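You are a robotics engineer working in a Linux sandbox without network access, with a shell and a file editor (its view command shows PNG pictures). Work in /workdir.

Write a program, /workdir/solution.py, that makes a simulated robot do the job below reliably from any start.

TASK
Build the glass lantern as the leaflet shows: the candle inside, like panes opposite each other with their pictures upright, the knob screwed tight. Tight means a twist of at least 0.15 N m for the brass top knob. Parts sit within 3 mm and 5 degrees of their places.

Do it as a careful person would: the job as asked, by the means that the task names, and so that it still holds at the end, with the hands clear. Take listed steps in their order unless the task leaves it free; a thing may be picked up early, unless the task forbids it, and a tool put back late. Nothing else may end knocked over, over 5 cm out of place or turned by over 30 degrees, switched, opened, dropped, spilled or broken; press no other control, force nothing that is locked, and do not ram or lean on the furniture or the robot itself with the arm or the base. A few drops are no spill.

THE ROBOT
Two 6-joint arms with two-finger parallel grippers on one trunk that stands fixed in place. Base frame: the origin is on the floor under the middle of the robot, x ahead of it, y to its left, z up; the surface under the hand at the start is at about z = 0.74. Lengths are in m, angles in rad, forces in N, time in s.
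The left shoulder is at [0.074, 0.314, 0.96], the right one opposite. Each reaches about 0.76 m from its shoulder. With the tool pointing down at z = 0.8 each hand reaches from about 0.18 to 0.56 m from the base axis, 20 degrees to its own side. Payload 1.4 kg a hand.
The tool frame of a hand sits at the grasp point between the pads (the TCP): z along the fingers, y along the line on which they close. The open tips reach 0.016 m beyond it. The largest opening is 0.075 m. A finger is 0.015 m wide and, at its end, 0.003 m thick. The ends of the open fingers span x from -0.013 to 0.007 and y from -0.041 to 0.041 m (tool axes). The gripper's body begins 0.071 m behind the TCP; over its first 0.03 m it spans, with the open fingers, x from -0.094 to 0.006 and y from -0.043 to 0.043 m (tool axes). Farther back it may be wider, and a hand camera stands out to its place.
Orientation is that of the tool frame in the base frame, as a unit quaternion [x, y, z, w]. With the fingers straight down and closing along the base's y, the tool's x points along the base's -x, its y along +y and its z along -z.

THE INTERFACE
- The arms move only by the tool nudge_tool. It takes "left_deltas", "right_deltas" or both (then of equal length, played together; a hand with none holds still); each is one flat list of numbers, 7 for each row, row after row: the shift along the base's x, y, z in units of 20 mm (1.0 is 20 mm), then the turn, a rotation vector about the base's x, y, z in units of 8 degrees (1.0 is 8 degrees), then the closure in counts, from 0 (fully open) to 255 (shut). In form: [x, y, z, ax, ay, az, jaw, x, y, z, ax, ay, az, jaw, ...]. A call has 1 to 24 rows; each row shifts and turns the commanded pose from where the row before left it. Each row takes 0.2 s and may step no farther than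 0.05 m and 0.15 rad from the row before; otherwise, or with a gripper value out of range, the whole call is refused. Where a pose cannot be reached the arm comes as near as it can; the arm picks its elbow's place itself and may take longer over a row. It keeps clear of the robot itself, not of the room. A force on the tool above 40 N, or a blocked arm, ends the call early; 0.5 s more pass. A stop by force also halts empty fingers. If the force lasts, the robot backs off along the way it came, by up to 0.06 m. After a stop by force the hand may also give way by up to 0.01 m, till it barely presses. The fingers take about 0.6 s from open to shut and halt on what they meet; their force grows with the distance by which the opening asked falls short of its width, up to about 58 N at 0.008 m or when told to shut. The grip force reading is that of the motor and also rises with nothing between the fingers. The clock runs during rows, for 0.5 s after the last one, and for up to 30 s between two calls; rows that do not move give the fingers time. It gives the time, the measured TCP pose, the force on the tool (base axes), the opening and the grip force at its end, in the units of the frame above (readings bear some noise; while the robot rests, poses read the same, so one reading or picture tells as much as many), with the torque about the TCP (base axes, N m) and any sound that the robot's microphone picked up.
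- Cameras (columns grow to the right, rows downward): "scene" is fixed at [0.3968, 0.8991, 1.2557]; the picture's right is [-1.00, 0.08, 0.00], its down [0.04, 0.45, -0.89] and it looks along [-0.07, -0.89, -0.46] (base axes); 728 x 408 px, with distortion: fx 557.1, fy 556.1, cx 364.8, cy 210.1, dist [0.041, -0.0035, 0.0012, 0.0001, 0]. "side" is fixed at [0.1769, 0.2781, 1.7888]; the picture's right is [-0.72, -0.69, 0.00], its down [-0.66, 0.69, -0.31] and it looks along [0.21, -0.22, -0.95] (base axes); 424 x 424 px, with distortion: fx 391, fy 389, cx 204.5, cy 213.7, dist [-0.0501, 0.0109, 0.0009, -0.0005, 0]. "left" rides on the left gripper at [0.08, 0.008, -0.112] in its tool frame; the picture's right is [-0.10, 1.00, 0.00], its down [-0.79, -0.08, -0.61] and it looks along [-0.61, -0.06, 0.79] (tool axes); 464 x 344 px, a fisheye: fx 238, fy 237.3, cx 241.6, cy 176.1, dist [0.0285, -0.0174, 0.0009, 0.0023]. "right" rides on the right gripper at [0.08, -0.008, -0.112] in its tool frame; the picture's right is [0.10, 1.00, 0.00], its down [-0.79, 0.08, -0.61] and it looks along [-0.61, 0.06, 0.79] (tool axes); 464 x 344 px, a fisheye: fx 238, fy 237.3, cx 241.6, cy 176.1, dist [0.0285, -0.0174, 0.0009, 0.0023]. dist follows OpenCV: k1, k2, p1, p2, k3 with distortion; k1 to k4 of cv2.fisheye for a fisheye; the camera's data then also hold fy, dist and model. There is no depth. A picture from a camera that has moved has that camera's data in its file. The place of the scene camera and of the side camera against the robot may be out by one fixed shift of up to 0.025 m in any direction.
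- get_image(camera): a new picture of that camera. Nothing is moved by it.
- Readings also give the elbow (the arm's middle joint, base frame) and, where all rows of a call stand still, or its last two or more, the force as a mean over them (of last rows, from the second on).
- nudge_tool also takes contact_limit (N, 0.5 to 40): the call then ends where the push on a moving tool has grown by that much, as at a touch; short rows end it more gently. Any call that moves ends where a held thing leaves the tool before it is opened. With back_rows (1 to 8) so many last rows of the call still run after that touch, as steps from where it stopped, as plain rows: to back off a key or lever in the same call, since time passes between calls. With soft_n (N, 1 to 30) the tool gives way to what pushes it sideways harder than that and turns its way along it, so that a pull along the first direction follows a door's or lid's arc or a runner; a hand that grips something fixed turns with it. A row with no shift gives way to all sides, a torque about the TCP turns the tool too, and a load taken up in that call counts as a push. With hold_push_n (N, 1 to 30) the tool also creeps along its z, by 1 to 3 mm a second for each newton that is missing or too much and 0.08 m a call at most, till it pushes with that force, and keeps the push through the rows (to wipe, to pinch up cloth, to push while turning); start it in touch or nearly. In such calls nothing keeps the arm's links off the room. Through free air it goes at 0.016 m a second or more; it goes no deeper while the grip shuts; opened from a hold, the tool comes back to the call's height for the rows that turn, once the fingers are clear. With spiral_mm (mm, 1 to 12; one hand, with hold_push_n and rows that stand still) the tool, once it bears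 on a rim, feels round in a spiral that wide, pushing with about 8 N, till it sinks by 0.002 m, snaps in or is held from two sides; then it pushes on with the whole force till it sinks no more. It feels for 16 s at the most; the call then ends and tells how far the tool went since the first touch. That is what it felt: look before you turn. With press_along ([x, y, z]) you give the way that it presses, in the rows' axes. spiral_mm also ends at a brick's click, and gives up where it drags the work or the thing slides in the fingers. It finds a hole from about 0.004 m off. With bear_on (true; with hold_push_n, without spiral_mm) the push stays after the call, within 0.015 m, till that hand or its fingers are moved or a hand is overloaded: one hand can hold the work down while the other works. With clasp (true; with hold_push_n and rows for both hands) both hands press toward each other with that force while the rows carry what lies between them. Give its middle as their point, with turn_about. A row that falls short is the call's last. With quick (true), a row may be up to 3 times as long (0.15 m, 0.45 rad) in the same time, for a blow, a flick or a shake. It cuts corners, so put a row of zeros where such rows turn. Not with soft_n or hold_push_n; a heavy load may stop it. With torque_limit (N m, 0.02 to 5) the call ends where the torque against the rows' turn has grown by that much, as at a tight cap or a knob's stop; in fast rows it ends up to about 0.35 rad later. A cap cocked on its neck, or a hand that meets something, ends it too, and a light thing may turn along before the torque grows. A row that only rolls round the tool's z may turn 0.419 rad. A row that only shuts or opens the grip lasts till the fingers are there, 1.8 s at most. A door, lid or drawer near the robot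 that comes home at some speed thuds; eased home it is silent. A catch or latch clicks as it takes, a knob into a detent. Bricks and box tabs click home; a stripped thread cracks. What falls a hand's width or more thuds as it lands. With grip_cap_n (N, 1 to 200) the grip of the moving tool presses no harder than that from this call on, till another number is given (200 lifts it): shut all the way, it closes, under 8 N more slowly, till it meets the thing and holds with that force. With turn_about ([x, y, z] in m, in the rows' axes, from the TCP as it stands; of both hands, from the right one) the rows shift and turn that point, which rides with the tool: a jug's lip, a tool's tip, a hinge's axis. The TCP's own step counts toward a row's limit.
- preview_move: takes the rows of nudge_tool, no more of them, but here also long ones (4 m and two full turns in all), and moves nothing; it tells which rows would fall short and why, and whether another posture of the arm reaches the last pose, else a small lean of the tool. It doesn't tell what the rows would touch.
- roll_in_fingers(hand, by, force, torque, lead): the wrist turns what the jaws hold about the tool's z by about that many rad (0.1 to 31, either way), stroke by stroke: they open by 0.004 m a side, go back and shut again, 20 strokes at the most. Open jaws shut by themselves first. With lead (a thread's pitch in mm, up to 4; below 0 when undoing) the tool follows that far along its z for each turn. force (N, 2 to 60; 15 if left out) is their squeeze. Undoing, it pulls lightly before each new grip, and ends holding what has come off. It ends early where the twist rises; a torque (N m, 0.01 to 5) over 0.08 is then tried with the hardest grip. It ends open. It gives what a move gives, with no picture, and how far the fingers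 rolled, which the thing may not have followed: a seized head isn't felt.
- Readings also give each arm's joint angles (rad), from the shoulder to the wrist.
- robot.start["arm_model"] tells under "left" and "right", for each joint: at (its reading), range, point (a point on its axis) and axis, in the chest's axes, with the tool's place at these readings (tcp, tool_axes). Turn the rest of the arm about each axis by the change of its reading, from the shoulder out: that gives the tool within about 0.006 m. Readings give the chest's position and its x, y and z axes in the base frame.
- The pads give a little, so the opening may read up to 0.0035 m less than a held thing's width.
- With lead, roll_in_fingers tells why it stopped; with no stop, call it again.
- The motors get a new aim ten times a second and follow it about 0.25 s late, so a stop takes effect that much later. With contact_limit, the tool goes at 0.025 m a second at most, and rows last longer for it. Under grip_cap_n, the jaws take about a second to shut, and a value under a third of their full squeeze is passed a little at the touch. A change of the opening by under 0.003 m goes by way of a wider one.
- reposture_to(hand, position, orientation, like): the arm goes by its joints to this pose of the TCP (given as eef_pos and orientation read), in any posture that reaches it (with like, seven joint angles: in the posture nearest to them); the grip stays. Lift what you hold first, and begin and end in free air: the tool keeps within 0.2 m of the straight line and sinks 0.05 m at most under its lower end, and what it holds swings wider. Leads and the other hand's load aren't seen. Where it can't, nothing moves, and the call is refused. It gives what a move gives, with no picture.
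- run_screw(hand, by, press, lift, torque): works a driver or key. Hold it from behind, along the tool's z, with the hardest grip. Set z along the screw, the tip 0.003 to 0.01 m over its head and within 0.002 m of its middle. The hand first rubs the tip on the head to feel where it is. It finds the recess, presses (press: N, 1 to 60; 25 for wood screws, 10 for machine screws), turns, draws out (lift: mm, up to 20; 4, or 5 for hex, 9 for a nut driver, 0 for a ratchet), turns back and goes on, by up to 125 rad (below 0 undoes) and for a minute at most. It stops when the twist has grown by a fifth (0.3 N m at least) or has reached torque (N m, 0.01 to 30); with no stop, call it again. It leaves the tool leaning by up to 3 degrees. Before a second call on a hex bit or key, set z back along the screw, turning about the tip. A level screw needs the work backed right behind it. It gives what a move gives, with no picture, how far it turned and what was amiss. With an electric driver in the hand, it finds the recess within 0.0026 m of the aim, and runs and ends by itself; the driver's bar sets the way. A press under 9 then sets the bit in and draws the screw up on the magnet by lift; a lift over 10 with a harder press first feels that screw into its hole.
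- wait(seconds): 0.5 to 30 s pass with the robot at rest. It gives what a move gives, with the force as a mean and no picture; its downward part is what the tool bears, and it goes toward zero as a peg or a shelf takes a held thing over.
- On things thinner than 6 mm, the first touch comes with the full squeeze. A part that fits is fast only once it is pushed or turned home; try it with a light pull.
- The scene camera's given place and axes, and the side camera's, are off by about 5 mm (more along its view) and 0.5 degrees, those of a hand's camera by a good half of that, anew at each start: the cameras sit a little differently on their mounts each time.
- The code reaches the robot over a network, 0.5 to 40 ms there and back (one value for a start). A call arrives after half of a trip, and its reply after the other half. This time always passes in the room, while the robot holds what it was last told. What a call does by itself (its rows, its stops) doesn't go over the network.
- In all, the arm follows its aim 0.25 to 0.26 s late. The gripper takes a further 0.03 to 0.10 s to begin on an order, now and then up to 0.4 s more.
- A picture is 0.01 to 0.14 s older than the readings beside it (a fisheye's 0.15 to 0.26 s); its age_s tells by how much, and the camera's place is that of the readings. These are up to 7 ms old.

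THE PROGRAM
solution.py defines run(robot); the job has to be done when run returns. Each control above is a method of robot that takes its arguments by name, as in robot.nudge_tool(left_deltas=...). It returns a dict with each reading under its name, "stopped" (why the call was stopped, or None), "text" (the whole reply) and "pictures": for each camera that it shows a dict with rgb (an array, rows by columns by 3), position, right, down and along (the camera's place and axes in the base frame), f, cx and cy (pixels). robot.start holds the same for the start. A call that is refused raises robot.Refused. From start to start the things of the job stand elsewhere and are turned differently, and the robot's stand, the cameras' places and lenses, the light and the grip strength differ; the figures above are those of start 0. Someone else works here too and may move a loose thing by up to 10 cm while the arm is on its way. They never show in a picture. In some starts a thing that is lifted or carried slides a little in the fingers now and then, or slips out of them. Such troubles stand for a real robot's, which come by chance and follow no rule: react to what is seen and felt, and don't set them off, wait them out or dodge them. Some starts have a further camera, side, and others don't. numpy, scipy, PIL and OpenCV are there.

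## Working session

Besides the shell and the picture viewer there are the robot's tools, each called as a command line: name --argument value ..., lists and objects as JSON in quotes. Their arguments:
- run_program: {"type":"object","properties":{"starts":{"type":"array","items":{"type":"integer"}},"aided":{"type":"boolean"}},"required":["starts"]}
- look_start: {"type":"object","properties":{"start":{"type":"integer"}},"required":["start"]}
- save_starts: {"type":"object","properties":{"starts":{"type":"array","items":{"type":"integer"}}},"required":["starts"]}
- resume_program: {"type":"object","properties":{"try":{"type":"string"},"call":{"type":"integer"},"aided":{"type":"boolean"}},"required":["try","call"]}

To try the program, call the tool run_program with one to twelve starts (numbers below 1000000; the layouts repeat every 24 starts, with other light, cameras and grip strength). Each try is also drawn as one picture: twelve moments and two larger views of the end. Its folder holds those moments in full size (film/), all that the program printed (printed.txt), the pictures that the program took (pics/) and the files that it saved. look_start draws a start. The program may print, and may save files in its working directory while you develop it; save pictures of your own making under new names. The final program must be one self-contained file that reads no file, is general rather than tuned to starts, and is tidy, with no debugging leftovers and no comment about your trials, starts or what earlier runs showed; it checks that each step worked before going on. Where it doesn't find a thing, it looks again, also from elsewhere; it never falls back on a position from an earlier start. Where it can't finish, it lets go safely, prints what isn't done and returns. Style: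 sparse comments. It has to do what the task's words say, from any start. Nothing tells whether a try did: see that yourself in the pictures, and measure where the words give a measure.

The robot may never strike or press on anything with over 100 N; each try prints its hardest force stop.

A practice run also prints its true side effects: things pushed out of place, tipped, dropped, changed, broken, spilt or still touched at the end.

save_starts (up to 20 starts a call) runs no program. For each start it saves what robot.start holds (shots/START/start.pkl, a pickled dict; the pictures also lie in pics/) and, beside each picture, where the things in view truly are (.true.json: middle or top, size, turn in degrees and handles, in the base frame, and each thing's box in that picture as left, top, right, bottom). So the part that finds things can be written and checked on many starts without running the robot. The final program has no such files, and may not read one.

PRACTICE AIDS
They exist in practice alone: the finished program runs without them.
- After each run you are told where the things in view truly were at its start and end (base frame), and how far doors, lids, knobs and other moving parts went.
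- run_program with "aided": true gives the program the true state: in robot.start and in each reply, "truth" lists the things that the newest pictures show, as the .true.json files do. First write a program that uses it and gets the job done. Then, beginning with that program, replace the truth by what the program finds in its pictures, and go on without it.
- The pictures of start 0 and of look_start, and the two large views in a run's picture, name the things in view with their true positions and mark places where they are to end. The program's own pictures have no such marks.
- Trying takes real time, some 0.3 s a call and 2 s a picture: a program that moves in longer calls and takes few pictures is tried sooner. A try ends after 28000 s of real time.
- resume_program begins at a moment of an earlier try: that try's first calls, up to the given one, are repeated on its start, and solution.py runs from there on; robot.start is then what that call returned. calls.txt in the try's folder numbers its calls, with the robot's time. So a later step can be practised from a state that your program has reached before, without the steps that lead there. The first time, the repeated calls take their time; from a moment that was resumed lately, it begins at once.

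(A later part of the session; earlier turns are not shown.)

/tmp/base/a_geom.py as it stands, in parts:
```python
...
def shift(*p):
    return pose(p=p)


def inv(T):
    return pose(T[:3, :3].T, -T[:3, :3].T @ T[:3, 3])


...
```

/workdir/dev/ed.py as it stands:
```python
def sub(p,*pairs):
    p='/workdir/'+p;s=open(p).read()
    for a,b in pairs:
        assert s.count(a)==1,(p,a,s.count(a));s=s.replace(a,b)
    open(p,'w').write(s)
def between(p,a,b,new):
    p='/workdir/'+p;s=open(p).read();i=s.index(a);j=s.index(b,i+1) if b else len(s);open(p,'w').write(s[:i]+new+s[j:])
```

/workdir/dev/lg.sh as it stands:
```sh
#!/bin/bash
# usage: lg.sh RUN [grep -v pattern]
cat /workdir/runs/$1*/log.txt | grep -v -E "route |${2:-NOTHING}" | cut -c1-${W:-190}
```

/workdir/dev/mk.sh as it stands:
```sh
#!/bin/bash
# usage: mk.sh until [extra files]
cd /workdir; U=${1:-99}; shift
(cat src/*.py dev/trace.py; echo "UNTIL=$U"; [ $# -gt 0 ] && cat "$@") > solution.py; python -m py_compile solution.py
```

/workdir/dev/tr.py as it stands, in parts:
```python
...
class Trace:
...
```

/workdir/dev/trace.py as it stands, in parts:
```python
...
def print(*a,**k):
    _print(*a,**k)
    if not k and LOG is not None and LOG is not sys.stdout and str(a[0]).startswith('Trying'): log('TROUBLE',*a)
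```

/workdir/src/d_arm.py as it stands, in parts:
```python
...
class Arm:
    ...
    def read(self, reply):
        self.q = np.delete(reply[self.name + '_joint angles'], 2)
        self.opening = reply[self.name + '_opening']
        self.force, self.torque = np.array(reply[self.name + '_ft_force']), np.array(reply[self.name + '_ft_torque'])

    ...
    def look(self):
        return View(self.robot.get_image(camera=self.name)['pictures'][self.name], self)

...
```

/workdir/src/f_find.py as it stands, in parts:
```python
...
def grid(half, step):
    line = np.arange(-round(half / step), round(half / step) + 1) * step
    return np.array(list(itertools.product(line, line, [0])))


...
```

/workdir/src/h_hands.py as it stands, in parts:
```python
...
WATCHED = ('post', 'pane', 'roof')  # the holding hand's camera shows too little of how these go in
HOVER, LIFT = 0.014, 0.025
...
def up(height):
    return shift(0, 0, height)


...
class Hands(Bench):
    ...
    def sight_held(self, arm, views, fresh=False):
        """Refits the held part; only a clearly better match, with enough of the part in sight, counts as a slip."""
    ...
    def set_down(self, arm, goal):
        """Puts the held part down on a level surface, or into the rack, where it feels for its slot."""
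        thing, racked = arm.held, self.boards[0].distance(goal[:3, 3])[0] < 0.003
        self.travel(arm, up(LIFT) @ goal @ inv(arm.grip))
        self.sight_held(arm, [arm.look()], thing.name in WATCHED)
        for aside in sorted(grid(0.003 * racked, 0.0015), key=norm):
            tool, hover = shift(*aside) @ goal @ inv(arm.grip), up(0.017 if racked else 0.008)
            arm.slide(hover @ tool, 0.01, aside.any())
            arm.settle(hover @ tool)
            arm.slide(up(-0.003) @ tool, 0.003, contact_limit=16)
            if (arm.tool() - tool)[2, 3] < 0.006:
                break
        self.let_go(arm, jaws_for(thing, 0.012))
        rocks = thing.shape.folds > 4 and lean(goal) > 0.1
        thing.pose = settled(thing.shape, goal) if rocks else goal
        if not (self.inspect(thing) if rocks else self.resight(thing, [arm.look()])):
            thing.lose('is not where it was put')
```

```bash
cd /workdir; export OMP_NUM_THREADS=1; W=170 dev/lg.sh 043_start85 "slide|  work" | head -36; python - <<'E'
import sys
sys.argv=['x'];exec(open('/workdir/dev/tr.py').read())
t=Trace('043_start85');last=None
for c in sorted(t.V):
    s=[(x['centre'],x['tilt']) for x in t.V[c]['truth'] if 'dollar' in x['name'] and x['centre'][0]<.56]
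    if s and s!=last: print(c,s);last=s
E
```

```text
319 RESUMED /workdir/runs/041_start85/state8.pkl 0.0
319  pick pane left cost 0.89 pitch -10 lean 0
323   resight pane True m0.91 f0.58 n110 err[1.0 2.3 0.1] t4/4 0.1s
337   held pane m80 n70 g[-17.2 -0.0 98.7][0.3 -10.1 -0.2] op2.3 err[0.7 1.9 1.6] t1/0
343   resight pane True m0.71 f0.40 n96 err[1.5 -0.0 0.2] t2/1 0.1s
343   set down at [402.4 312.4 746.2]
343 PUT BACK err[1.5 -0.0 0.2] t2/1
343  pick pane left cost 0.88 pitch -10 lean 0
345   resight pane True m0.88 f0.40 n105 err[1.5 -0.1 0.3] t1/1 0.1s
352  insert pane
380  inserted [0.5 -0.5 0.4][0.0 -0.0 -0.1] F [-0.9 -0.7  2.4]
384   misfit pane m0.82 n39 [0.0 0.2 -0.5][-1.5 -0.1 0.0] true [1.0 -0.3 0.0] t0
384 STEP 8 done; resume at call 382 clock 575 cpu 6
384  pick pane left cost 1.01 pitch -20 lean 0
387   resight pane True m0.91 f0.91 n123 err[0.5 2.1 0.0] t5/5 0.1s
402   held pane m75 n74 g[-7.1 -0.6 99.2][0.2 -19.7 -0.0] op2.2 err[-0.3 -0.8 6.3] t0/1
457   !! nudge_tool stopped in row 8 (left hand): the force on the tool changed by as much as was asked; the commanded pose now lies on the row's line, as far along as th
458   !! wait None | 
614   resight pane True m0.68 f0.40 n100 err[-0.9 -2.2 -11.7] t1/4 0.1s
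614   set down at [466.3 312.1 746.3]
614 PUT BACK err[-0.9 -2.2 -11.7] t1/4
618   leaning None 1.6s true [0, 0, 0, 0]
618  pick pane left cost 1.00 pitch -20 lean 0
621   resight pane False m0.41 f0.58 n126 err[-32.9 2.8 2.3] t1/38 0.1s
621 TROUBLE Trying again: the pane is not where it was.
628   resight pane True m0.68 f0.77 n278 err[-6.1 0.6 -7.0] t31/38 0.2s
632   resight pane True m0.92 f0.95 n105 err[-2.7 1.0 0.1] t38/38 0.2s
638   leaning None 1.7s true [0, 0, 0, 0]
638  pick pane left cost 1.02 pitch -20 lean 0
640   resight pane True m0.76 f0.84 n84 err[0.3 -0.2 -1.0] t38/38 0.1s
649 TROUBLE Trying again: the pane was missed.
655   resight pane True m0.83 f0.97 n161 err[-1.7 0.6 -0.6] t38/38 0.1s
659   resight pane True m0.91 f0.94 n138 err[-2.7 1.7 1.7] t38/38 0.2s
664   leaning None 1.6s true [0, 0, 0, 0]
664  pick pane left cost 1.01 pitch -20 lean 0
667   resight pane True m0.78 f0.83 n125 err[0.0 1.5 0.2] t38/38 0.1s
323 [([0.47, 0.31, 0.805], 4)]
337 [([0.47, 0.31, 0.805], 5)]
343 [([0.471, 0.31, 0.805], 5)]
402 [([0.467, 0.31, 0.823], 1)]
614 [([0.47, 0.316, 0.817], 4)]
616 [([0.502, 0.311, 0.803], 38)]
```

```bash
cd /workdir; export OMP_NUM_THREADS=1; python - <<'E'
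import sys
sys.argv=['x'];exec(open('/workdir/dev/tr.py').read())
t=Trace('043_start85')
for m in t.moves:
    if 390<=m[0]<=424 or 334<m[0]<343: print(m[0],np.round(np.array(m[3]['left_eef_pos'])*1e3,1),m[3]['left_ft_force'],m[3]['left_opening'],'contact' if 'contact_limit' in m[2] else '')
E
python dev/tr.py 043_start85 a 3 1.4 0 387 402 614
```

```text
335 [411.6 246.5 907.4] [-3.1, -0.3, -1.2] 0.0023 
336 [404.2 294.9 872.7] [0.9, -0.4, -1.4] 0.0023 
338 [403.4 294.6 858.8] [-0.6, 0.2, -0.5] 0.0023 
339 [403.2 294.6 859.6] [1.3, 0.5, -0.9] 0.0023 
340 [403.1 294.2 844.2] [0.8, 0.2, 1.1] 0.0023 contact
341 [403.3 294.3 843.7] [-0.3, 0.4, 0.8] 0.0151 
342 [405.  286.  889.1] [1.4, -0.3, -0.2] 0.0151 
390 [467.7 297.9 857.7] [-0.6, 0.2, -0.5] 0.0413 
391 [466.1 303.7 844.2] [3.2, -0.9, -0.6] 0.0413 
392 [465.4 302.6 844. ] [-0.5, -0.3, 0.1] 0.0413 
393 [466.7 302.1 844.5] [0.7, -0.4, 1.6] 0.0022 
394 [466.6 302.1 844.5] [1.6, 0.1, 2.5] 0.0022 
395 [465.6 301.4 867.4] [0.7, 0.4, -1.0] 0.0022 
396 [ 451.3  287.1 1024.6] [-3.4, -0.5, -3.6] 0.0022 
397 [ 435.1   60.9 1024.9] [-5.3, 2.3, -4.8] 0.0022 
398 [ 432.8   51.4 1027.2] [-1.1, 1.0, -2.1] 0.0022 
399 [ 464.3  166.8 1041.2] [0.7, 0.1, 0.4] 0.0022 
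400 [469.6 295.3 872.5] [1.5, -0.3, -0.1] 0.0022 
401 [467.6 301.3 867.8] [-0.1, -0.7, -0.6] 0.0022 
403 [467.  305.7 862.2] [0.4, -0.6, -0.8] 0.0022 
404 [466.9 304.3 861.5] [-1.3, -0.2, -1.0] 0.0022 
405 [467.3 304.6 859.5] [0.0, -1.1, 8.1] 0.0022 contact
406 [466.3 303.8 861.3] [0.1, 1.0, -1.3] 0.0022 
407 [466.7 304.6 859.5] [-0.7, -2.5, 8.8] 0.0022 contact
408 [469.6 302.4 868.4] [-3.6, 1.2, -0.6] 0.0022 
409 [469.2 302.6 862.6] [3.7, -0.8, 2.8] 0.0022 
410 [468.3 302.8 862.4] [0.5, -0.4, 4.0] 0.0022 
411 [467.9 302.5 862.3] [-0.2, 0.1, 1.7] 0.0022 
412 [468.3 302.1 861. ] [-0.1, -0.1, 11.1] 0.0022 contact
413 [465.3 304.6 863.3] [-2.5, 0.4, -0.1] 0.0022 
414 [466.3 305.2 861.9] [-1.7, 0.5, 2.0] 0.0022 
415 [466.6 304.6 861.9] [-0.5, 0.1, 3.8] 0.0022 
416 [466.5 304.6 862.1] [0.3, 0.0, 4.1] 0.0022 
417 [465.9 304.3 861.9] [-0.8, 0.5, 5.2] 0.0022 
418 [466.3 304.3 861.7] [-1.5, -0.2, 5.3] 0.0022 
419 [466.5 305.4 861.7] [-1.5, 0.9, 5.5] 0.0022 
420 [466.6 305.4 861.8] [-1.2, -0.1, 5.3] 0.0022 
421 [466.7 305.6 861.8] [-1.8, -0.5, 5.3] 0.0022 
422 [466.9 306.2 860.6] [0.1, -1.2, 15.0] 0.0022 contact
423 [467.6 307.3 860.7] [-4.4, -0.2, 2.7] 0.0022 
424 [469.3 306.6 860. ] [-1.7, -0.8, 4.8] 0.0022 
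```

View /workdir/v/a.png

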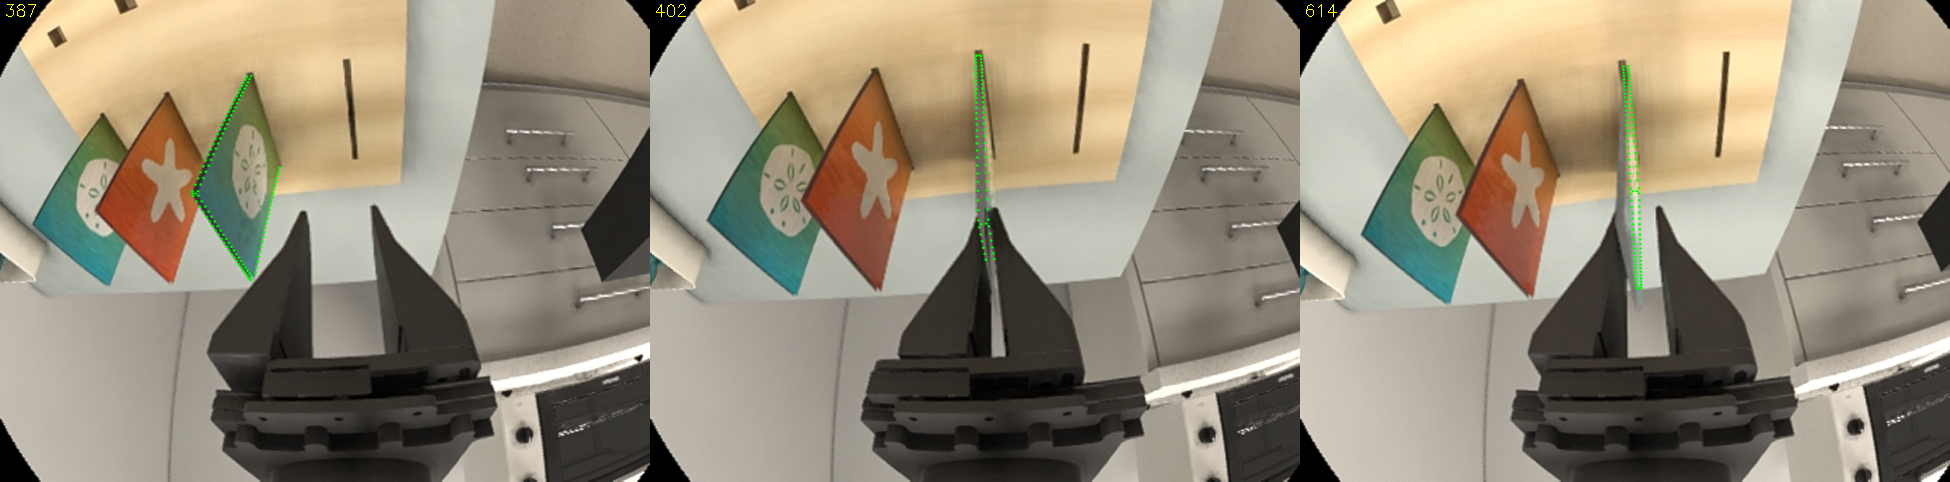

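```bash
cd /workdir; export OMP_NUM_THREADS=1; python - <<'E'
exec(open('/workdir/dev/ed.py').read())
sub('src/h_hands.py',("""        self.sight_held(arm, [arm.look()], thing.name in WATCHED)
        for aside in sorted(grid(0.003 * racked, 0.0015), key=norm):
            tool, hover = shift(*aside) @ goal @ inv(arm.grip), up(0.017 if racked else 0.008)
""","""        if not racked:
            self.sight_held(arm, [arm.look()], thing.name in WATCHED)
        for aside in sorted(grid(0.004 * racked, 0.002), key=norm):
            tool, hover = shift(*aside) @ goal @ inv(arm.grip), up(LIFT if racked else 0.008)
"""),("            if (arm.tool() - tool)[2, 3] < 0.006:\n","            if (arm.tool() - tool)[2, 3] < 0.008:\n"))
E
dev/mk.sh 99
```

```text
(no output)
```

run_program --starts '[96,99,104,105,107,110,111,113,114,115,116,117]' --aided true

```text
start 96: the program ran to its end; ended at 1355 s after 801 calls; force stops 0; side effects: none; picture: runs/044_start96/film.png
truly, at the start (base frame, m): lantern plinth middle [0.543, 0.082, 0.753], turned 158.0 degrees; grooved post middle [0.347, 0.305, 0.818], turned -93.0 degrees; grooved post middle [0.411, 0.302, 0.818], turned -93.0 degrees; grooved post middle [0.475, 0.299, 0.818], turned -93.0 degrees; grooved post middle [0.539, 0.296, 0.818], turned -93.0 degrees; sand dollar pane middle [0.419, 0.422, 0.805], turned -93.0 degrees; starfish pane middle [0.356, 0.425, 0.805], turned -93.0 degrees; starfish pane middle [0.483, 0.419, 0.805], turned -93.0 degrees; sand dollar pane middle [0.547, 0.416, 0.805], turned -93.0 degrees; brass candle cup middle [0.399, 0.103, 0.752], turned 119.0 degrees; stub candle middle [0.553, -0.298, 0.77], turned -100.0 degrees; lantern roof middle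 [0.515, -0.147, 0.781], turned 126.0 degrees; copper cowl middle [0.485, -0.372, 0.755], turned 166.0 degrees; brass top knob middle [0.393, -0.071, 0.754], turned 88.0 degrees; pane board middle [0.446, 0.38, 0.749], turned -93.0 degrees; roof board middle [0.448, -0.23, 0.746], turned -90.0 degrees
truly, at the end (base frame, m): lantern plinth middle [0.355, 0.103, 0.753], turned -150.0 degrees; grooved post middle [0.374, 0.171, 0.826], turned -150.0 degrees; grooved post middle [0.287, 0.122, 0.826], turned -151.0 degrees; grooved post middle [0.336, 0.035, 0.826], turned -151.0 degrees; grooved post middle [0.423, 0.084, 0.826], turned -151.0 degrees; sand dollar pane middle [0.331, 0.147, 0.825], turned -151.0 degrees; starfish pane middle [0.399, 0.127, 0.825], turned 119.0 degrees; starfish pane middle [0.311, 0.079, 0.825], turned 119.0 degrees; sand dollar pane middle [0.379, 0.059, 0.825], turned -151.0 degrees; brass candle cup middle [0.355, 0.103, 0.766], turned 119.0 degrees; stub candle middle [0.354, 0.104, 0.776], turned -55.0 degrees; lantern roof middle [0.355, 0.103, 0.915], turned 119.0 degrees; copper cowl middle [0.355, 0.104, 0.926], turned -63.0 degrees; brass top knob middle [0.355, 0.103, 0.948], turned -100.0 degrees; pane board middle [0.442, 0.381, 0.749], turned -93.0 degrees; roof board middle [0.448, -0.23, 0.746], turned -90.0 degrees
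Trying again: the cup slipped out of the fingers.
ended

start 99: the program ran to its end; ended at 1288 s after 720 calls; force stops 0; side effects: none; picture: runs/044_start99/film.png
truly, at the start (base frame, m): lantern plinth middle [0.365, 0.042, 0.753], turned -20.0 degrees; grooved post middle [0.352, 0.24, 0.818], turned -90.0 degrees; grooved post middle [0.416, 0.24, 0.818], turned -90.0 degrees; grooved post middle [0.48, 0.24, 0.818], turned -90.0 degrees; grooved post middle [0.544, 0.24, 0.818], turned -90.0 degrees; sand dollar pane middle [0.419, 0.36, 0.805], turned -90.0 degrees; starfish pane middle [0.355, 0.36, 0.805], turned -90.0 degrees; starfish pane middle [0.483, 0.36, 0.805], turned -90.0 degrees; sand dollar pane middle [0.547, 0.36, 0.805], turned -90.0 degrees; brass candle cup middle [0.364, -0.354, 0.764], turned 54.0 degrees; stub candle middle [0.54, -0.083, 0.758], turned -46.0 degrees; lantern roof middle [0.565, -0.201, 0.781], turned 95.0 degrees; copper cowl middle [0.356, -0.098, 0.748], turned -69.0 degrees; brass top knob middle [0.646, -0.287, 0.754], turned 133.0 degrees; pane board middle [0.448, 0.32, 0.749], turned -90.0 degrees; roof board middle [0.448, -0.28, 0.746], turned -90.0 degrees
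truly, at the end (base frame, m): lantern plinth middle [0.324, 0.074, 0.753], turned -75.0 degrees; grooved post middle [0.36, 0.134, 0.826], turned -165.0 degrees; grooved post middle [0.264, 0.109, 0.826], turned -166.0 degrees; grooved post middle [0.289, 0.013, 0.826], turned -166.0 degrees; grooved post middle [0.385, 0.038, 0.826], turned -166.0 degrees; sand dollar pane middle [0.313, 0.122, 0.825], turned -166.0 degrees; starfish pane middle [0.373, 0.085, 0.825], turned 104.0 degrees; starfish pane middle [0.276, 0.062, 0.825], turned 104.0 degrees; sand dollar pane middle [0.336, 0.025, 0.825], turned -166.0 degrees; brass candle cup middle [0.324, 0.073, 0.766], turned 129.0 degrees; stub candle middle [0.323, 0.071, 0.776], turned 91.0 degrees; lantern roof middle [0.324, 0.074, 0.915], turned 104.0 degrees; copper cowl middle [0.325, 0.074, 0.926], turned 21.0 degrees; brass top knob middle [0.324, 0.074, 0.948], turned -67.0 degrees; pane board middle [0.448, 0.32, 0.749], turned -90.0 degrees; roof board middle [0.448, -0.28, 0.746], turned -90.0 degrees
ended

start 104: the program ran to its end; ended at 305 s after 136 calls; force stops 0; side effects: none; picture: runs/044_start104/film.png
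truly, at the start (base frame, m): lantern plinth middle [0.409, 0.143, 0.753], turned 132.0 degrees; grooved post middle [0.304, 0.343, 0.818], turned -86.0 degrees; grooved post middle [0.368, 0.347, 0.818], turned -86.0 degrees; grooved post middle [0.432, 0.351, 0.818], turned -86.0 degrees; grooved post middle [0.496, 0.356, 0.818], turned -86.0 degrees; sand dollar pane middle [0.363, 0.467, 0.805], turned -86.0 degrees; starfish pane middle [0.299, 0.463, 0.805], turned -86.0 degrees; starfish pane middle [0.427, 0.471, 0.805], turned -86.0 degrees; sand dollar pane middle [0.491, 0.476, 0.805], turned -86.0 degrees; brass candle cup middle [0.233, 0.22, 0.752], turned 40.0 degrees; stub candle middle [0.236, 0.051, 0.758], turned 133.0 degrees; lantern roof middle [0.502, -0.039, 0.778], turned -93.0 degrees; copper cowl middle [0.486, -0.286, 0.76], turned 166.0 degrees; brass top knob middle [0.232, -0.14, 0.754], turned -41.0 degrees; roof board middle [0.404, -0.18, 0.746], turned -90.0 degrees; pane board middle [0.395, 0.429, 0.749], turned -86.0 degrees
truly, at the end (base frame, m): lantern plinth middle [0.409, 0.143, 0.753], turned 132.0 degrees; grooved post middle [0.304, 0.343, 0.818], turned -86.0 degrees; grooved post middle [0.368, 0.347, 0.818], turned -86.0 degrees; grooved post middle [0.432, 0.351, 0.818], turned -86.0 degrees; grooved post middle [0.496, 0.356, 0.818], turned -86.0 degrees; sand dollar pane middle [0.363, 0.467, 0.805], turned -86.0 degrees; starfish pane middle [0.299, 0.463, 0.805], turned -86.0 degrees; starfish pane middle [0.427, 0.471, 0.805], turned -86.0 degrees; sand dollar pane middle [0.491, 0.476, 0.805], turned -86.0 degrees; brass candle cup middle [0.233, 0.22, 0.752], turned 40.0 degrees; stub candle middle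 [0.236, 0.051, 0.758], turned 133.0 degrees; lantern roof middle [0.502, -0.039, 0.778], turned -93.0 degrees; copper cowl middle [0.486, -0.286, 0.76], turned 166.0 degrees; brass top knob middle [0.232, -0.14, 0.754], turned -41.0 degrees; pane board middle [0.395, 0.429, 0.749], turned -86.0 degrees; roof board middle [0.404, -0.18, 0.746], turned -90.0 degrees
Trying again: source: axis 1 is out of bounds for array of dimension 1.
Trying again: source: axis 1 is out of bounds for array of dimension 1.
Trying again: source: axis 1 is out of bounds for array of dimension 1.
FAILED 0 finding the parts and all steps after it, as source: axis 1 is out of bounds for array of dimension 1

start 105: the program ran to its end; ended at 310 s after 144 calls; force stops 0; side effects: none; picture: runs/044_start105/film.png
truly, at the start (base frame, m): lantern plinth middle [0.475, 0.098, 0.753], turned 157.0 degrees; grooved post middle [0.302, 0.34, 0.818], turned -90.0 degrees; grooved post middle [0.366, 0.34, 0.818], turned -90.0 degrees; grooved post middle [0.43, 0.34, 0.818], turned -90.0 degrees; grooved post middle [0.494, 0.34, 0.818], turned -90.0 degrees; sand dollar pane middle [0.369, 0.46, 0.805], turned -90.0 degrees; starfish pane middle [0.305, 0.46, 0.805], turned -90.0 degrees; starfish pane middle [0.433, 0.46, 0.805], turned -90.0 degrees; sand dollar pane middle [0.497, 0.46, 0.805], turned -90.0 degrees; brass candle cup middle [0.288, -0.007, 0.752], turned -176.0 degrees; stub candle middle [0.23, -0.124, 0.758], turned 94.0 degrees; lantern roof middle [0.448, -0.14, 0.781], turned -90.0 degrees; copper cowl middle [0.544, -0.288, 0.757], turned 79.0 degrees; brass top knob middle [0.562, -0.194, 0.754], turned 12.0 degrees; roof board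 middle [0.398, -0.18, 0.746], turned -90.0 degrees; pane board middle [0.398, 0.42, 0.749], turned -90.0 degrees
truly, at the end (base frame, m): lantern plinth middle [0.475, 0.098, 0.753], turned 157.0 degrees; grooved post middle [0.302, 0.34, 0.818], turned -90.0 degrees; grooved post middle [0.366, 0.34, 0.818], turned -90.0 degrees; grooved post middle [0.43, 0.34, 0.818], turned -90.0 degrees; grooved post middle [0.494, 0.34, 0.818], turned -90.0 degrees; sand dollar pane middle [0.369, 0.46, 0.805], turned -90.0 degrees; starfish pane middle [0.305, 0.46, 0.805], turned -90.0 degrees; starfish pane middle [0.433, 0.46, 0.805], turned -90.0 degrees; sand dollar pane middle [0.497, 0.46, 0.805], turned -90.0 degrees; brass candle cup middle [0.288, -0.007, 0.752], turned -176.0 degrees; stub candle middle [0.23, -0.124, 0.758], turned 94.0 degrees; lantern roof middle [0.448, -0.14, 0.781], turned -90.0 degrees; copper cowl middle [0.544, -0.288, 0.757], turned 79.0 degrees; brass top knob middle [0.562, -0.194, 0.754], turned 12.0 degrees; pane board middle [0.398, 0.42, 0.749], turned -90.0 degrees; roof board middle [0.398, -0.18, 0.746], turned -90.0 degrees
Trying again: source: axis 1 is out of bounds for array of dimension 1.
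Trying again: source: axis 1 is out of bounds for array of dimension 1.
Trying again: source: axis 1 is out of bounds for array of dimension 1.
FAILED 0 finding the parts and all steps after it, as source: axis 1 is out of bounds for array of dimension 1

start 107: the program ran to its end; ended at 1983 s after 1183 calls; force stops 0; side effects: none; picture: runs/044_start107/film.png
truly, at the start (base frame, m): lantern plinth middle [0.351, 0.065, 0.753], turned -20.0 degrees; grooved post middle [0.355, 0.259, 0.818], turned -86.0 degrees; grooved post middle [0.419, 0.263, 0.818], turned -86.0 degrees; grooved post middle [0.483, 0.268, 0.818], turned -86.0 degrees; grooved post middle [0.547, 0.272, 0.818], turned -86.0 degrees; sand dollar pane middle [0.414, 0.383, 0.805], turned -86.0 degrees; starfish pane middle [0.35, 0.379, 0.805], turned -86.0 degrees; starfish pane middle [0.478, 0.388, 0.805], turned -86.0 degrees; sand dollar pane middle [0.542, 0.392, 0.805], turned -86.0 degrees; brass candle cup middle [0.414, -0.123, 0.752], turned -64.0 degrees; stub candle middle [0.389, -0.42, 0.764], turned 164.0 degrees; lantern roof middle [0.371, -0.277, 0.781], turned -50.0 degrees; copper cowl middle [0.572, -0.23, 0.76], turned 178.0 degrees; brass top knob middle [0.577, -0.427, 0.754], turned 110.0 degrees; roof board middle [0.448, -0.28, 0.746], turned -90.0 degrees; pane board middle [0.446, 0.345, 0.749], turned -86.0 degrees
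truly, at the end (base frame, m): lantern plinth middle [0.354, 0.103, 0.753], turned -60.0 degrees; grooved post middle [0.422, 0.085, 0.826], turned -60.0 degrees; grooved post middle [0.372, 0.171, 0.826], turned -150.0 degrees; grooved post middle [0.285, 0.121, 0.826], turned -150.0 degrees; grooved post middle [0.335, 0.034, 0.826], turned -150.0 degrees; sand dollar pane middle [0.328, 0.146, 0.825], turned -150.0 degrees; starfish pane middle [0.397, 0.128, 0.825], turned 120.0 degrees; starfish pane middle [0.31, 0.077, 0.825], turned 120.0 degrees; sand dollar pane middle [0.378, 0.06, 0.825], turned -150.0 degrees; brass candle cup middle [0.354, 0.102, 0.766], turned 56.0 degrees; stub candle middle [0.355, 0.103, 0.776], turned 44.0 degrees; lantern roof middle [0.354, 0.103, 0.915], turned -60.0 degrees; copper cowl middle [0.355, 0.103, 0.926], turned -136.0 degrees; brass top knob middle [0.062, -0.17, 0.059], turned -56.0 degrees; pane board middle [0.446, 0.345, 0.749], turned -86.0 degrees; roof board middle [0.448, -0.28, 0.746], turned -90.0 degrees
Trying again: the knob would not go in.
Trying again: the knob would not go in.
Trying again: the knob would not go in.
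Trying again: the knob slipped out of the fingers.
Trying again: the knob cannot be found.
Trying again: the knob cannot be found.
Trying again: the knob cannot be found.
FAILED 14 the knob and all steps after it, as the knob cannot be found

start 110: the program ran to its end; ended at 1215 s after 688 calls; force stops 0; side effects: none; picture: runs/044_start110/film.png
truly, at the start (base frame, m): lantern plinth middle [0.409, 0.011, 0.753], turned 71.0 degrees; grooved post middle [0.352, 0.29, 0.818], turned -90.0 degrees; grooved post middle [0.416, 0.29, 0.818], turned -90.0 degrees; grooved post middle [0.48, 0.29, 0.818], turned -90.0 degrees; grooved post middle [0.544, 0.29, 0.818], turned -90.0 degrees; sand dollar pane middle [0.419, 0.41, 0.805], turned -90.0 degrees; starfish pane middle [0.355, 0.41, 0.805], turned -90.0 degrees; starfish pane middle [0.483, 0.41, 0.805], turned -90.0 degrees; sand dollar pane middle [0.547, 0.41, 0.805], turned -90.0 degrees; brass candle cup middle [0.512, -0.373, 0.758], turned -178.0 degrees; stub candle middle [0.543, -0.053, 0.758], turned -34.0 degrees; lantern roof middle [0.567, -0.173, 0.781], turned 180.0 degrees; copper cowl middle [0.353, -0.16, 0.76], turned 85.0 degrees; brass top knob middle [0.429, -0.289, 0.766], turned -64.0 degrees; pane board middle [0.448, 0.37, 0.749], turned -90.0 degrees; roof board middle [0.448, -0.23, 0.746], turned -90.0 degrees
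truly, at the end (base frame, m): lantern plinth middle [0.325, 0.133, 0.753], turned 120.0 degrees; grooved post middle [0.345, 0.201, 0.826], turned -151.0 degrees; grooved post middle [0.257, 0.152, 0.826], turned -151.0 degrees; grooved post middle [0.306, 0.065, 0.826], turned -61.0 degrees; grooved post middle [0.393, 0.113, 0.826], turned -151.0 degrees; sand dollar pane middle [0.302, 0.177, 0.825], turned -152.0 degrees; starfish pane middle [0.369, 0.156, 0.825], turned 118.0 degrees; starfish pane middle [0.282, 0.109, 0.825], turned 119.0 degrees; sand dollar pane middle [0.349, 0.089, 0.825], turned -151.0 degrees; brass candle cup middle [0.325, 0.133, 0.766], turned -131.0 degrees; stub candle middle [0.325, 0.132, 0.776], turned -4.0 degrees; lantern roof middle [0.325, 0.133, 0.915], turned -151.0 degrees; copper cowl middle [0.326, 0.133, 0.926], turned 112.0 degrees; brass top knob middle [0.325, 0.133, 0.948], turned -134.0 degrees; pane board middle [0.446, 0.37, 0.749], turned -90.0 degrees; roof board middle [0.448, -0.23, 0.746], turned -90.0 degrees
ended

start 111: the program ran to its end; ended at 300 s after 138 calls; force stops 0; side effects: none; picture: runs/044_start111/film.png
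truly, at the start (base frame, m): lantern plinth middle [0.477, 0.137, 0.753], turned 29.0 degrees; grooved post middle [0.3, 0.34, 0.818], turned -89.0 degrees; grooved post middle [0.364, 0.341, 0.818], turned -89.0 degrees; grooved post middle [0.428, 0.343, 0.818], turned -89.0 degrees; grooved post middle [0.492, 0.344, 0.818], turned -89.0 degrees; sand dollar pane middle [0.365, 0.461, 0.805], turned -89.0 degrees; starfish pane middle [0.301, 0.46, 0.805], turned -89.0 degrees; starfish pane middle [0.428, 0.463, 0.805], turned -89.0 degrees; sand dollar pane middle [0.492, 0.464, 0.805], turned -89.0 degrees; brass candle cup middle [0.468, -0.133, 0.764], turned -179.0 degrees; stub candle middle [0.297, 0.133, 0.758], turned -164.0 degrees; lantern roof middle [0.307, -0.292, 0.781], turned -133.0 degrees; copper cowl middle [0.457, -0.335, 0.748], turned 76.0 degrees; brass top knob middle [0.578, -0.164, 0.754], turned 68.0 degrees; pane board middle [0.394, 0.422, 0.749], turned -89.0 degrees; roof board middle [0.398, -0.18, 0.746], turned -90.0 degrees
truly, at the end (base frame, m): lantern plinth middle [0.477, 0.137, 0.753], turned 29.0 degrees; grooved post middle [0.3, 0.34, 0.818], turned -89.0 degrees; grooved post middle [0.364, 0.341, 0.818], turned -89.0 degrees; grooved post middle [0.428, 0.343, 0.818], turned -89.0 degrees; grooved post middle [0.492, 0.344, 0.818], turned -89.0 degrees; sand dollar pane middle [0.365, 0.461, 0.805], turned -89.0 degrees; starfish pane middle [0.301, 0.46, 0.805], turned -89.0 degrees; starfish pane middle [0.428, 0.463, 0.805], turned -89.0 degrees; sand dollar pane middle [0.492, 0.464, 0.805], turned -89.0 degrees; brass candle cup middle [0.468, -0.133, 0.764], turned -179.0 degrees; stub candle middle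 [0.297, 0.133, 0.758], turned -164.0 degrees; lantern roof middle [0.307, -0.292, 0.781], turned -133.0 degrees; copper cowl middle [0.457, -0.335, 0.748], turned 76.0 degrees; brass top knob middle [0.578, -0.164, 0.754], turned 68.0 degrees; pane board middle [0.394, 0.422, 0.749], turned -89.0 degrees; roof board middle [0.398, -0.18, 0.746], turned -90.0 degrees
Trying again: source: axis 1 is out of bounds for array of dimension 1.
Trying again: source: axis 1 is out of bounds for array of dimension 1.
Trying again: source: axis 1 is out of bounds for array of dimension 1.
FAILED 0 finding the parts and all steps after it, as source: axis 1 is out of bounds for array of dimension 1

start 113: the program ran to its end; ended at 1230 s after 703 calls; force stops 0; side effects: none; picture: runs/044_start113/film.png
truly, at the start (base frame, m): lantern plinth middle [0.536, 0.053, 0.753], turned 57.0 degrees; grooved post middle [0.352, 0.29, 0.818], turned -90.0 degrees; grooved post middle [0.416, 0.29, 0.818], turned -90.0 degrees; grooved post middle [0.48, 0.29, 0.818], turned -90.0 degrees; grooved post middle [0.544, 0.29, 0.818], turned -90.0 degrees; sand dollar pane middle [0.419, 0.41, 0.805], turned -90.0 degrees; starfish pane middle [0.355, 0.41, 0.805], turned -90.0 degrees; starfish pane middle [0.483, 0.41, 0.805], turned -90.0 degrees; sand dollar pane middle [0.547, 0.41, 0.805], turned -90.0 degrees; brass candle cup middle [0.328, -0.22, 0.764], turned 42.0 degrees; stub candle middle [0.531, -0.369, 0.764], turned -155.0 degrees; lantern roof middle [0.494, -0.215, 0.781], turned 76.0 degrees; copper cowl middle [0.287, -0.044, 0.748], turned 103.0 degrees; brass top knob middle [0.36, -0.049, 0.754], turned -105.0 degrees; roof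 board middle [0.435, -0.232, 0.746], turned -89.0 degrees; pane board middle [0.448, 0.37, 0.749], turned -90.0 degrees
truly, at the end (base frame, m): lantern plinth middle [0.326, 0.102, 0.753], turned 105.0 degrees; grooved post middle [0.362, 0.163, 0.826], turned -75.0 degrees; grooved post middle [0.265, 0.138, 0.826], turned -166.0 degrees; grooved post middle [0.29, 0.041, 0.826], turned -166.0 degrees; grooved post middle [0.387, 0.066, 0.826], turned -166.0 degrees; sand dollar pane middle [0.314, 0.151, 0.825], turned -166.0 degrees; starfish pane middle [0.375, 0.114, 0.825], turned 104.0 degrees; starfish pane middle [0.278, 0.09, 0.825], turned 104.0 degrees; sand dollar pane middle [0.338, 0.054, 0.825], turned -166.0 degrees; brass candle cup middle [0.326, 0.102, 0.766], turned 162.0 degrees; stub candle middle [0.325, 0.102, 0.776], turned -119.0 degrees; lantern roof middle [0.326, 0.102, 0.915], turned 104.0 degrees; copper cowl middle [0.326, 0.103, 0.926], turned 103.0 degrees; brass top knob middle [0.326, 0.102, 0.948], turned 81.0 degrees; pane board middle [0.448, 0.37, 0.749], turned -90.0 degrees; roof board middle [0.435, -0.232, 0.746], turned -89.0 degrees
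ended

start 114: the program ran to its end; ended at 1293 s after 758 calls; force stops 0; side effects: none; picture: runs/044_start114/film.png
truly, at the start (base frame, m): lantern plinth middle [0.399, 0.142, 0.753], turned 56.0 degrees; grooved post middle [0.347, 0.322, 0.818], turned -93.0 degrees; grooved post middle [0.411, 0.319, 0.818], turned -93.0 degrees; grooved post middle [0.475, 0.316, 0.818], turned -93.0 degrees; grooved post middle [0.539, 0.313, 0.818], turned -93.0 degrees; sand dollar pane middle [0.42, 0.439, 0.805], turned -93.0 degrees; starfish pane middle [0.356, 0.442, 0.805], turned -93.0 degrees; starfish pane middle [0.484, 0.436, 0.805], turned -93.0 degrees; sand dollar pane middle [0.548, 0.433, 0.805], turned -93.0 degrees; brass candle cup middle [0.351, -0.262, 0.764], turned 105.0 degrees; stub candle middle [0.276, -0.194, 0.758], turned -1.0 degrees; lantern roof middle [0.51, -0.149, 0.781], turned 93.0 degrees; copper cowl middle [0.476, -0.319, 0.76], turned 150.0 degrees; brass top knob middle [0.606, -0.328, 0.754], turned 171.0 degrees; pane board middle [0.447, 0.398, 0.749], turned -93.0 degrees; roof board middle [0.448, -0.23, 0.746], turned -90.0 degrees
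truly, at the end (base frame, m): lantern plinth middle [0.341, 0.121, 0.753], turned 30.0 degrees; grooved post middle [0.36, 0.189, 0.826], turned -151.0 degrees; grooved post middle [0.273, 0.14, 0.826], turned -151.0 degrees; grooved post middle [0.321, 0.053, 0.826], turned -151.0 degrees; grooved post middle [0.409, 0.102, 0.826], turned -151.0 degrees; sand dollar pane middle [0.317, 0.165, 0.825], turned -151.0 degrees; starfish pane middle [0.384, 0.145, 0.825], turned 119.0 degrees; starfish pane middle [0.297, 0.097, 0.825], turned 119.0 degrees; sand dollar pane middle [0.365, 0.077, 0.825], turned -151.0 degrees; brass candle cup middle [0.341, 0.121, 0.766], turned -106.0 degrees; stub candle middle [0.341, 0.123, 0.776], turned 119.0 degrees; lantern roof middle [0.341, 0.121, 0.915], turned 119.0 degrees; copper cowl middle [0.341, 0.122, 0.926], turned -152.0 degrees; brass top knob middle [0.341, 0.121, 0.948], turned 173.0 degrees; pane board middle [0.447, 0.398, 0.749], turned -93.0 degrees; roof board middle [0.448, -0.23, 0.746], turned -90.0 degrees
Trying again: the knob is not where it was.
ended

start 115: the program ran to its end; ended at 291 s after 135 calls; force stops 0; side effects: none; picture: runs/044_start115/film.png
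truly, at the start (base frame, m): lantern plinth middle [0.357, -0.099, 0.753], turned 110.0 degrees; grooved post middle [0.297, 0.133, 0.818], turned -90.0 degrees; grooved post middle [0.361, 0.134, 0.818], turned -90.0 degrees; grooved post middle [0.425, 0.135, 0.818], turned -90.0 degrees; grooved post middle [0.489, 0.135, 0.818], turned -90.0 degrees; sand dollar pane middle [0.363, 0.254, 0.805], turned -90.0 degrees; starfish pane middle [0.299, 0.253, 0.805], turned -90.0 degrees; starfish pane middle [0.427, 0.255, 0.805], turned -90.0 degrees; sand dollar pane middle [0.491, 0.255, 0.805], turned -90.0 degrees; brass candle cup middle [0.316, -0.369, 0.764], turned -42.0 degrees; stub candle middle [0.414, -0.546, 0.758], turned 162.0 degrees; lantern roof middle [0.448, -0.34, 0.781], turned -90.0 degrees; copper cowl middle [0.331, -0.46, 0.76], turned 24.0 degrees; brass top knob middle [0.285, -0.232, 0.754], turned 19.0 degrees; roof board middle [0.398, -0.38, 0.746], turned -90.0 degrees; pane board middle [0.392, 0.214, 0.749], turned -90.0 degrees
truly, at the end (base frame, m): lantern plinth middle [0.357, -0.099, 0.753], turned 110.0 degrees; grooved post middle [0.297, 0.133, 0.818], turned -90.0 degrees; grooved post middle [0.361, 0.134, 0.818], turned -90.0 degrees; grooved post middle [0.425, 0.135, 0.818], turned -90.0 degrees; grooved post middle [0.489, 0.135, 0.818], turned -90.0 degrees; sand dollar pane middle [0.363, 0.254, 0.805], turned -90.0 degrees; starfish pane middle [0.299, 0.253, 0.805], turned -90.0 degrees; starfish pane middle [0.427, 0.255, 0.805], turned -90.0 degrees; sand dollar pane middle [0.491, 0.255, 0.805], turned -90.0 degrees; brass candle cup middle [0.316, -0.369, 0.764], turned -42.0 degrees; stub candle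 middle [0.414, -0.546, 0.758], turned 162.0 degrees; lantern roof middle [0.448, -0.34, 0.781], turned -90.0 degrees; copper cowl middle [0.331, -0.46, 0.76], turned 24.0 degrees; brass top knob middle [0.285, -0.232, 0.754], turned 19.0 degrees; roof board middle [0.398, -0.38, 0.746], turned -90.0 degrees; pane board middle [0.392, 0.214, 0.749], turned -90.0 degrees
Trying again: source: axis 1 is out of bounds for array of dimension 1.
Trying again: source: axis 1 is out of bounds for array of dimension 1.
Trying again: source: axis 1 is out of bounds for array of dimension 1.
FAILED 0 finding the parts and all steps after it, as source: axis 1 is out of bounds for array of dimension 1

start 116: the program ran to its end; ended at 286 s after 132 calls; force stops 0; side effects: none; picture: runs/044_start116/film.png
truly, at the start (base frame, m): lantern plinth middle [0.317, 0.057, 0.753], turned -37.0 degrees; grooved post middle [0.303, 0.233, 0.818], turned -85.0 degrees; grooved post middle [0.367, 0.238, 0.818], turned -85.0 degrees; grooved post middle [0.431, 0.243, 0.818], turned -85.0 degrees; grooved post middle [0.495, 0.248, 0.818], turned -85.0 degrees; sand dollar pane middle [0.361, 0.358, 0.805], turned -85.0 degrees; starfish pane middle [0.297, 0.353, 0.805], turned -85.0 degrees; starfish pane middle [0.424, 0.363, 0.805], turned -85.0 degrees; sand dollar pane middle [0.488, 0.368, 0.805], turned -85.0 degrees; brass candle cup middle [0.302, -0.415, 0.759], turned 132.0 degrees; stub candle middle [0.464, -0.367, 0.77], turned 173.0 degrees; lantern roof middle [0.365, -0.2, 0.781], turned 167.0 degrees; copper cowl middle [0.387, -0.382, 0.76], turned 22.0 degrees; brass top knob middle [0.56, -0.261, 0.754], turned 60.0 degrees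; pane board middle [0.393, 0.32, 0.749], turned -85.0 degrees; roof board middle [0.398, -0.28, 0.746], turned -90.0 degrees
truly, at the end (base frame, m): lantern plinth middle [0.317, 0.057, 0.753], turned -37.0 degrees; grooved post middle [0.303, 0.233, 0.818], turned -85.0 degrees; grooved post middle [0.367, 0.238, 0.818], turned -85.0 degrees; grooved post middle [0.431, 0.243, 0.818], turned -85.0 degrees; grooved post middle [0.495, 0.248, 0.818], turned -85.0 degrees; sand dollar pane middle [0.361, 0.358, 0.805], turned -85.0 degrees; starfish pane middle [0.297, 0.353, 0.805], turned -85.0 degrees; starfish pane middle [0.424, 0.363, 0.805], turned -85.0 degrees; sand dollar pane middle [0.488, 0.368, 0.805], turned -85.0 degrees; brass candle cup middle [0.302, -0.415, 0.759], turned 132.0 degrees; stub candle middle [0.464, -0.367, 0.77], turned 173.0 degrees; lantern roof middle [0.365, -0.2, 0.781], turned 167.0 degrees; copper cowl middle [0.387, -0.382, 0.76], turned 22.0 degrees; brass top knob middle [0.56, -0.261, 0.754], turned 60.0 degrees; pane board middle [0.393, 0.32, 0.749], turned -85.0 degrees; roof board middle [0.398, -0.28, 0.746], turned -90.0 degrees
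Trying again: source: axis 1 is out of bounds for array of dimension 1.
Trying again: source: axis 1 is out of bounds for array of dimension 1.
Trying again: source: axis 1 is out of bounds for array of dimension 1.
FAILED 0 finding the parts and all steps after it, as source: axis 1 is out of bounds for array of dimension 1

start 117: the program ran to its end; ended at 1195 s after 685 calls; force stops 0; side effects: none; picture: runs/044_start117/film.png
truly, at the start (base frame, m): lantern plinth middle [0.362, 0.021, 0.753], turned -79.0 degrees; grooved post middle [0.352, 0.19, 0.818], turned -90.0 degrees; grooved post middle [0.416, 0.19, 0.818], turned -90.0 degrees; grooved post middle [0.48, 0.19, 0.818], turned -90.0 degrees; grooved post middle [0.544, 0.19, 0.818], turned -90.0 degrees; sand dollar pane middle [0.419, 0.31, 0.805], turned -90.0 degrees; starfish pane middle [0.355, 0.31, 0.805], turned -90.0 degrees; starfish pane middle [0.483, 0.31, 0.805], turned -90.0 degrees; sand dollar pane middle [0.547, 0.31, 0.805], turned -90.0 degrees; brass candle cup middle [0.55, -0.054, 0.752], turned -15.0 degrees; stub candle middle [0.357, -0.378, 0.77], turned -173.0 degrees; lantern roof middle [0.5, -0.293, 0.781], turned -93.0 degrees; copper cowl middle [0.429, -0.477, 0.748], turned 14.0 degrees; brass top knob middle [0.33, -0.244, 0.766], turned -130.0 degrees; pane board middle [0.448, 0.27, 0.749], turned -90.0 degrees; roof board middle [0.448, -0.33, 0.746], turned -93.0 degrees
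truly, at the end (base frame, m): lantern plinth middle [0.326, 0.062, 0.753], turned -105.0 degrees; grooved post middle [0.388, 0.096, 0.826], turned -105.0 degrees; grooved post middle [0.291, 0.123, 0.826], turned -106.0 degrees; grooved post middle [0.265, 0.027, 0.826], turned -106.0 degrees; grooved post middle [0.361, 0.0, 0.826], turned -105.0 degrees; sand dollar pane middle [0.34, 0.109, 0.825], turned 164.0 degrees; starfish pane middle [0.278, 0.076, 0.825], turned 74.0 degrees; starfish pane middle [0.374, 0.047, 0.825], turned 74.0 degrees; sand dollar pane middle [0.312, 0.014, 0.825], turned 164.0 degrees; brass candle cup middle [0.326, 0.062, 0.766], turned 15.0 degrees; stub candle middle [0.326, 0.062, 0.776], turned -99.0 degrees; lantern roof middle [0.326, 0.062, 0.915], turned -16.0 degrees; copper cowl middle [0.327, 0.061, 0.926], turned 165.0 degrees; brass top knob middle [0.326, 0.062, 0.948], turned -100.0 degrees; roof board middle [0.448, -0.33, 0.746], turned -93.0 degrees; pane board middle [0.448, 0.27, 0.749], turned -90.0 degrees
ended
```

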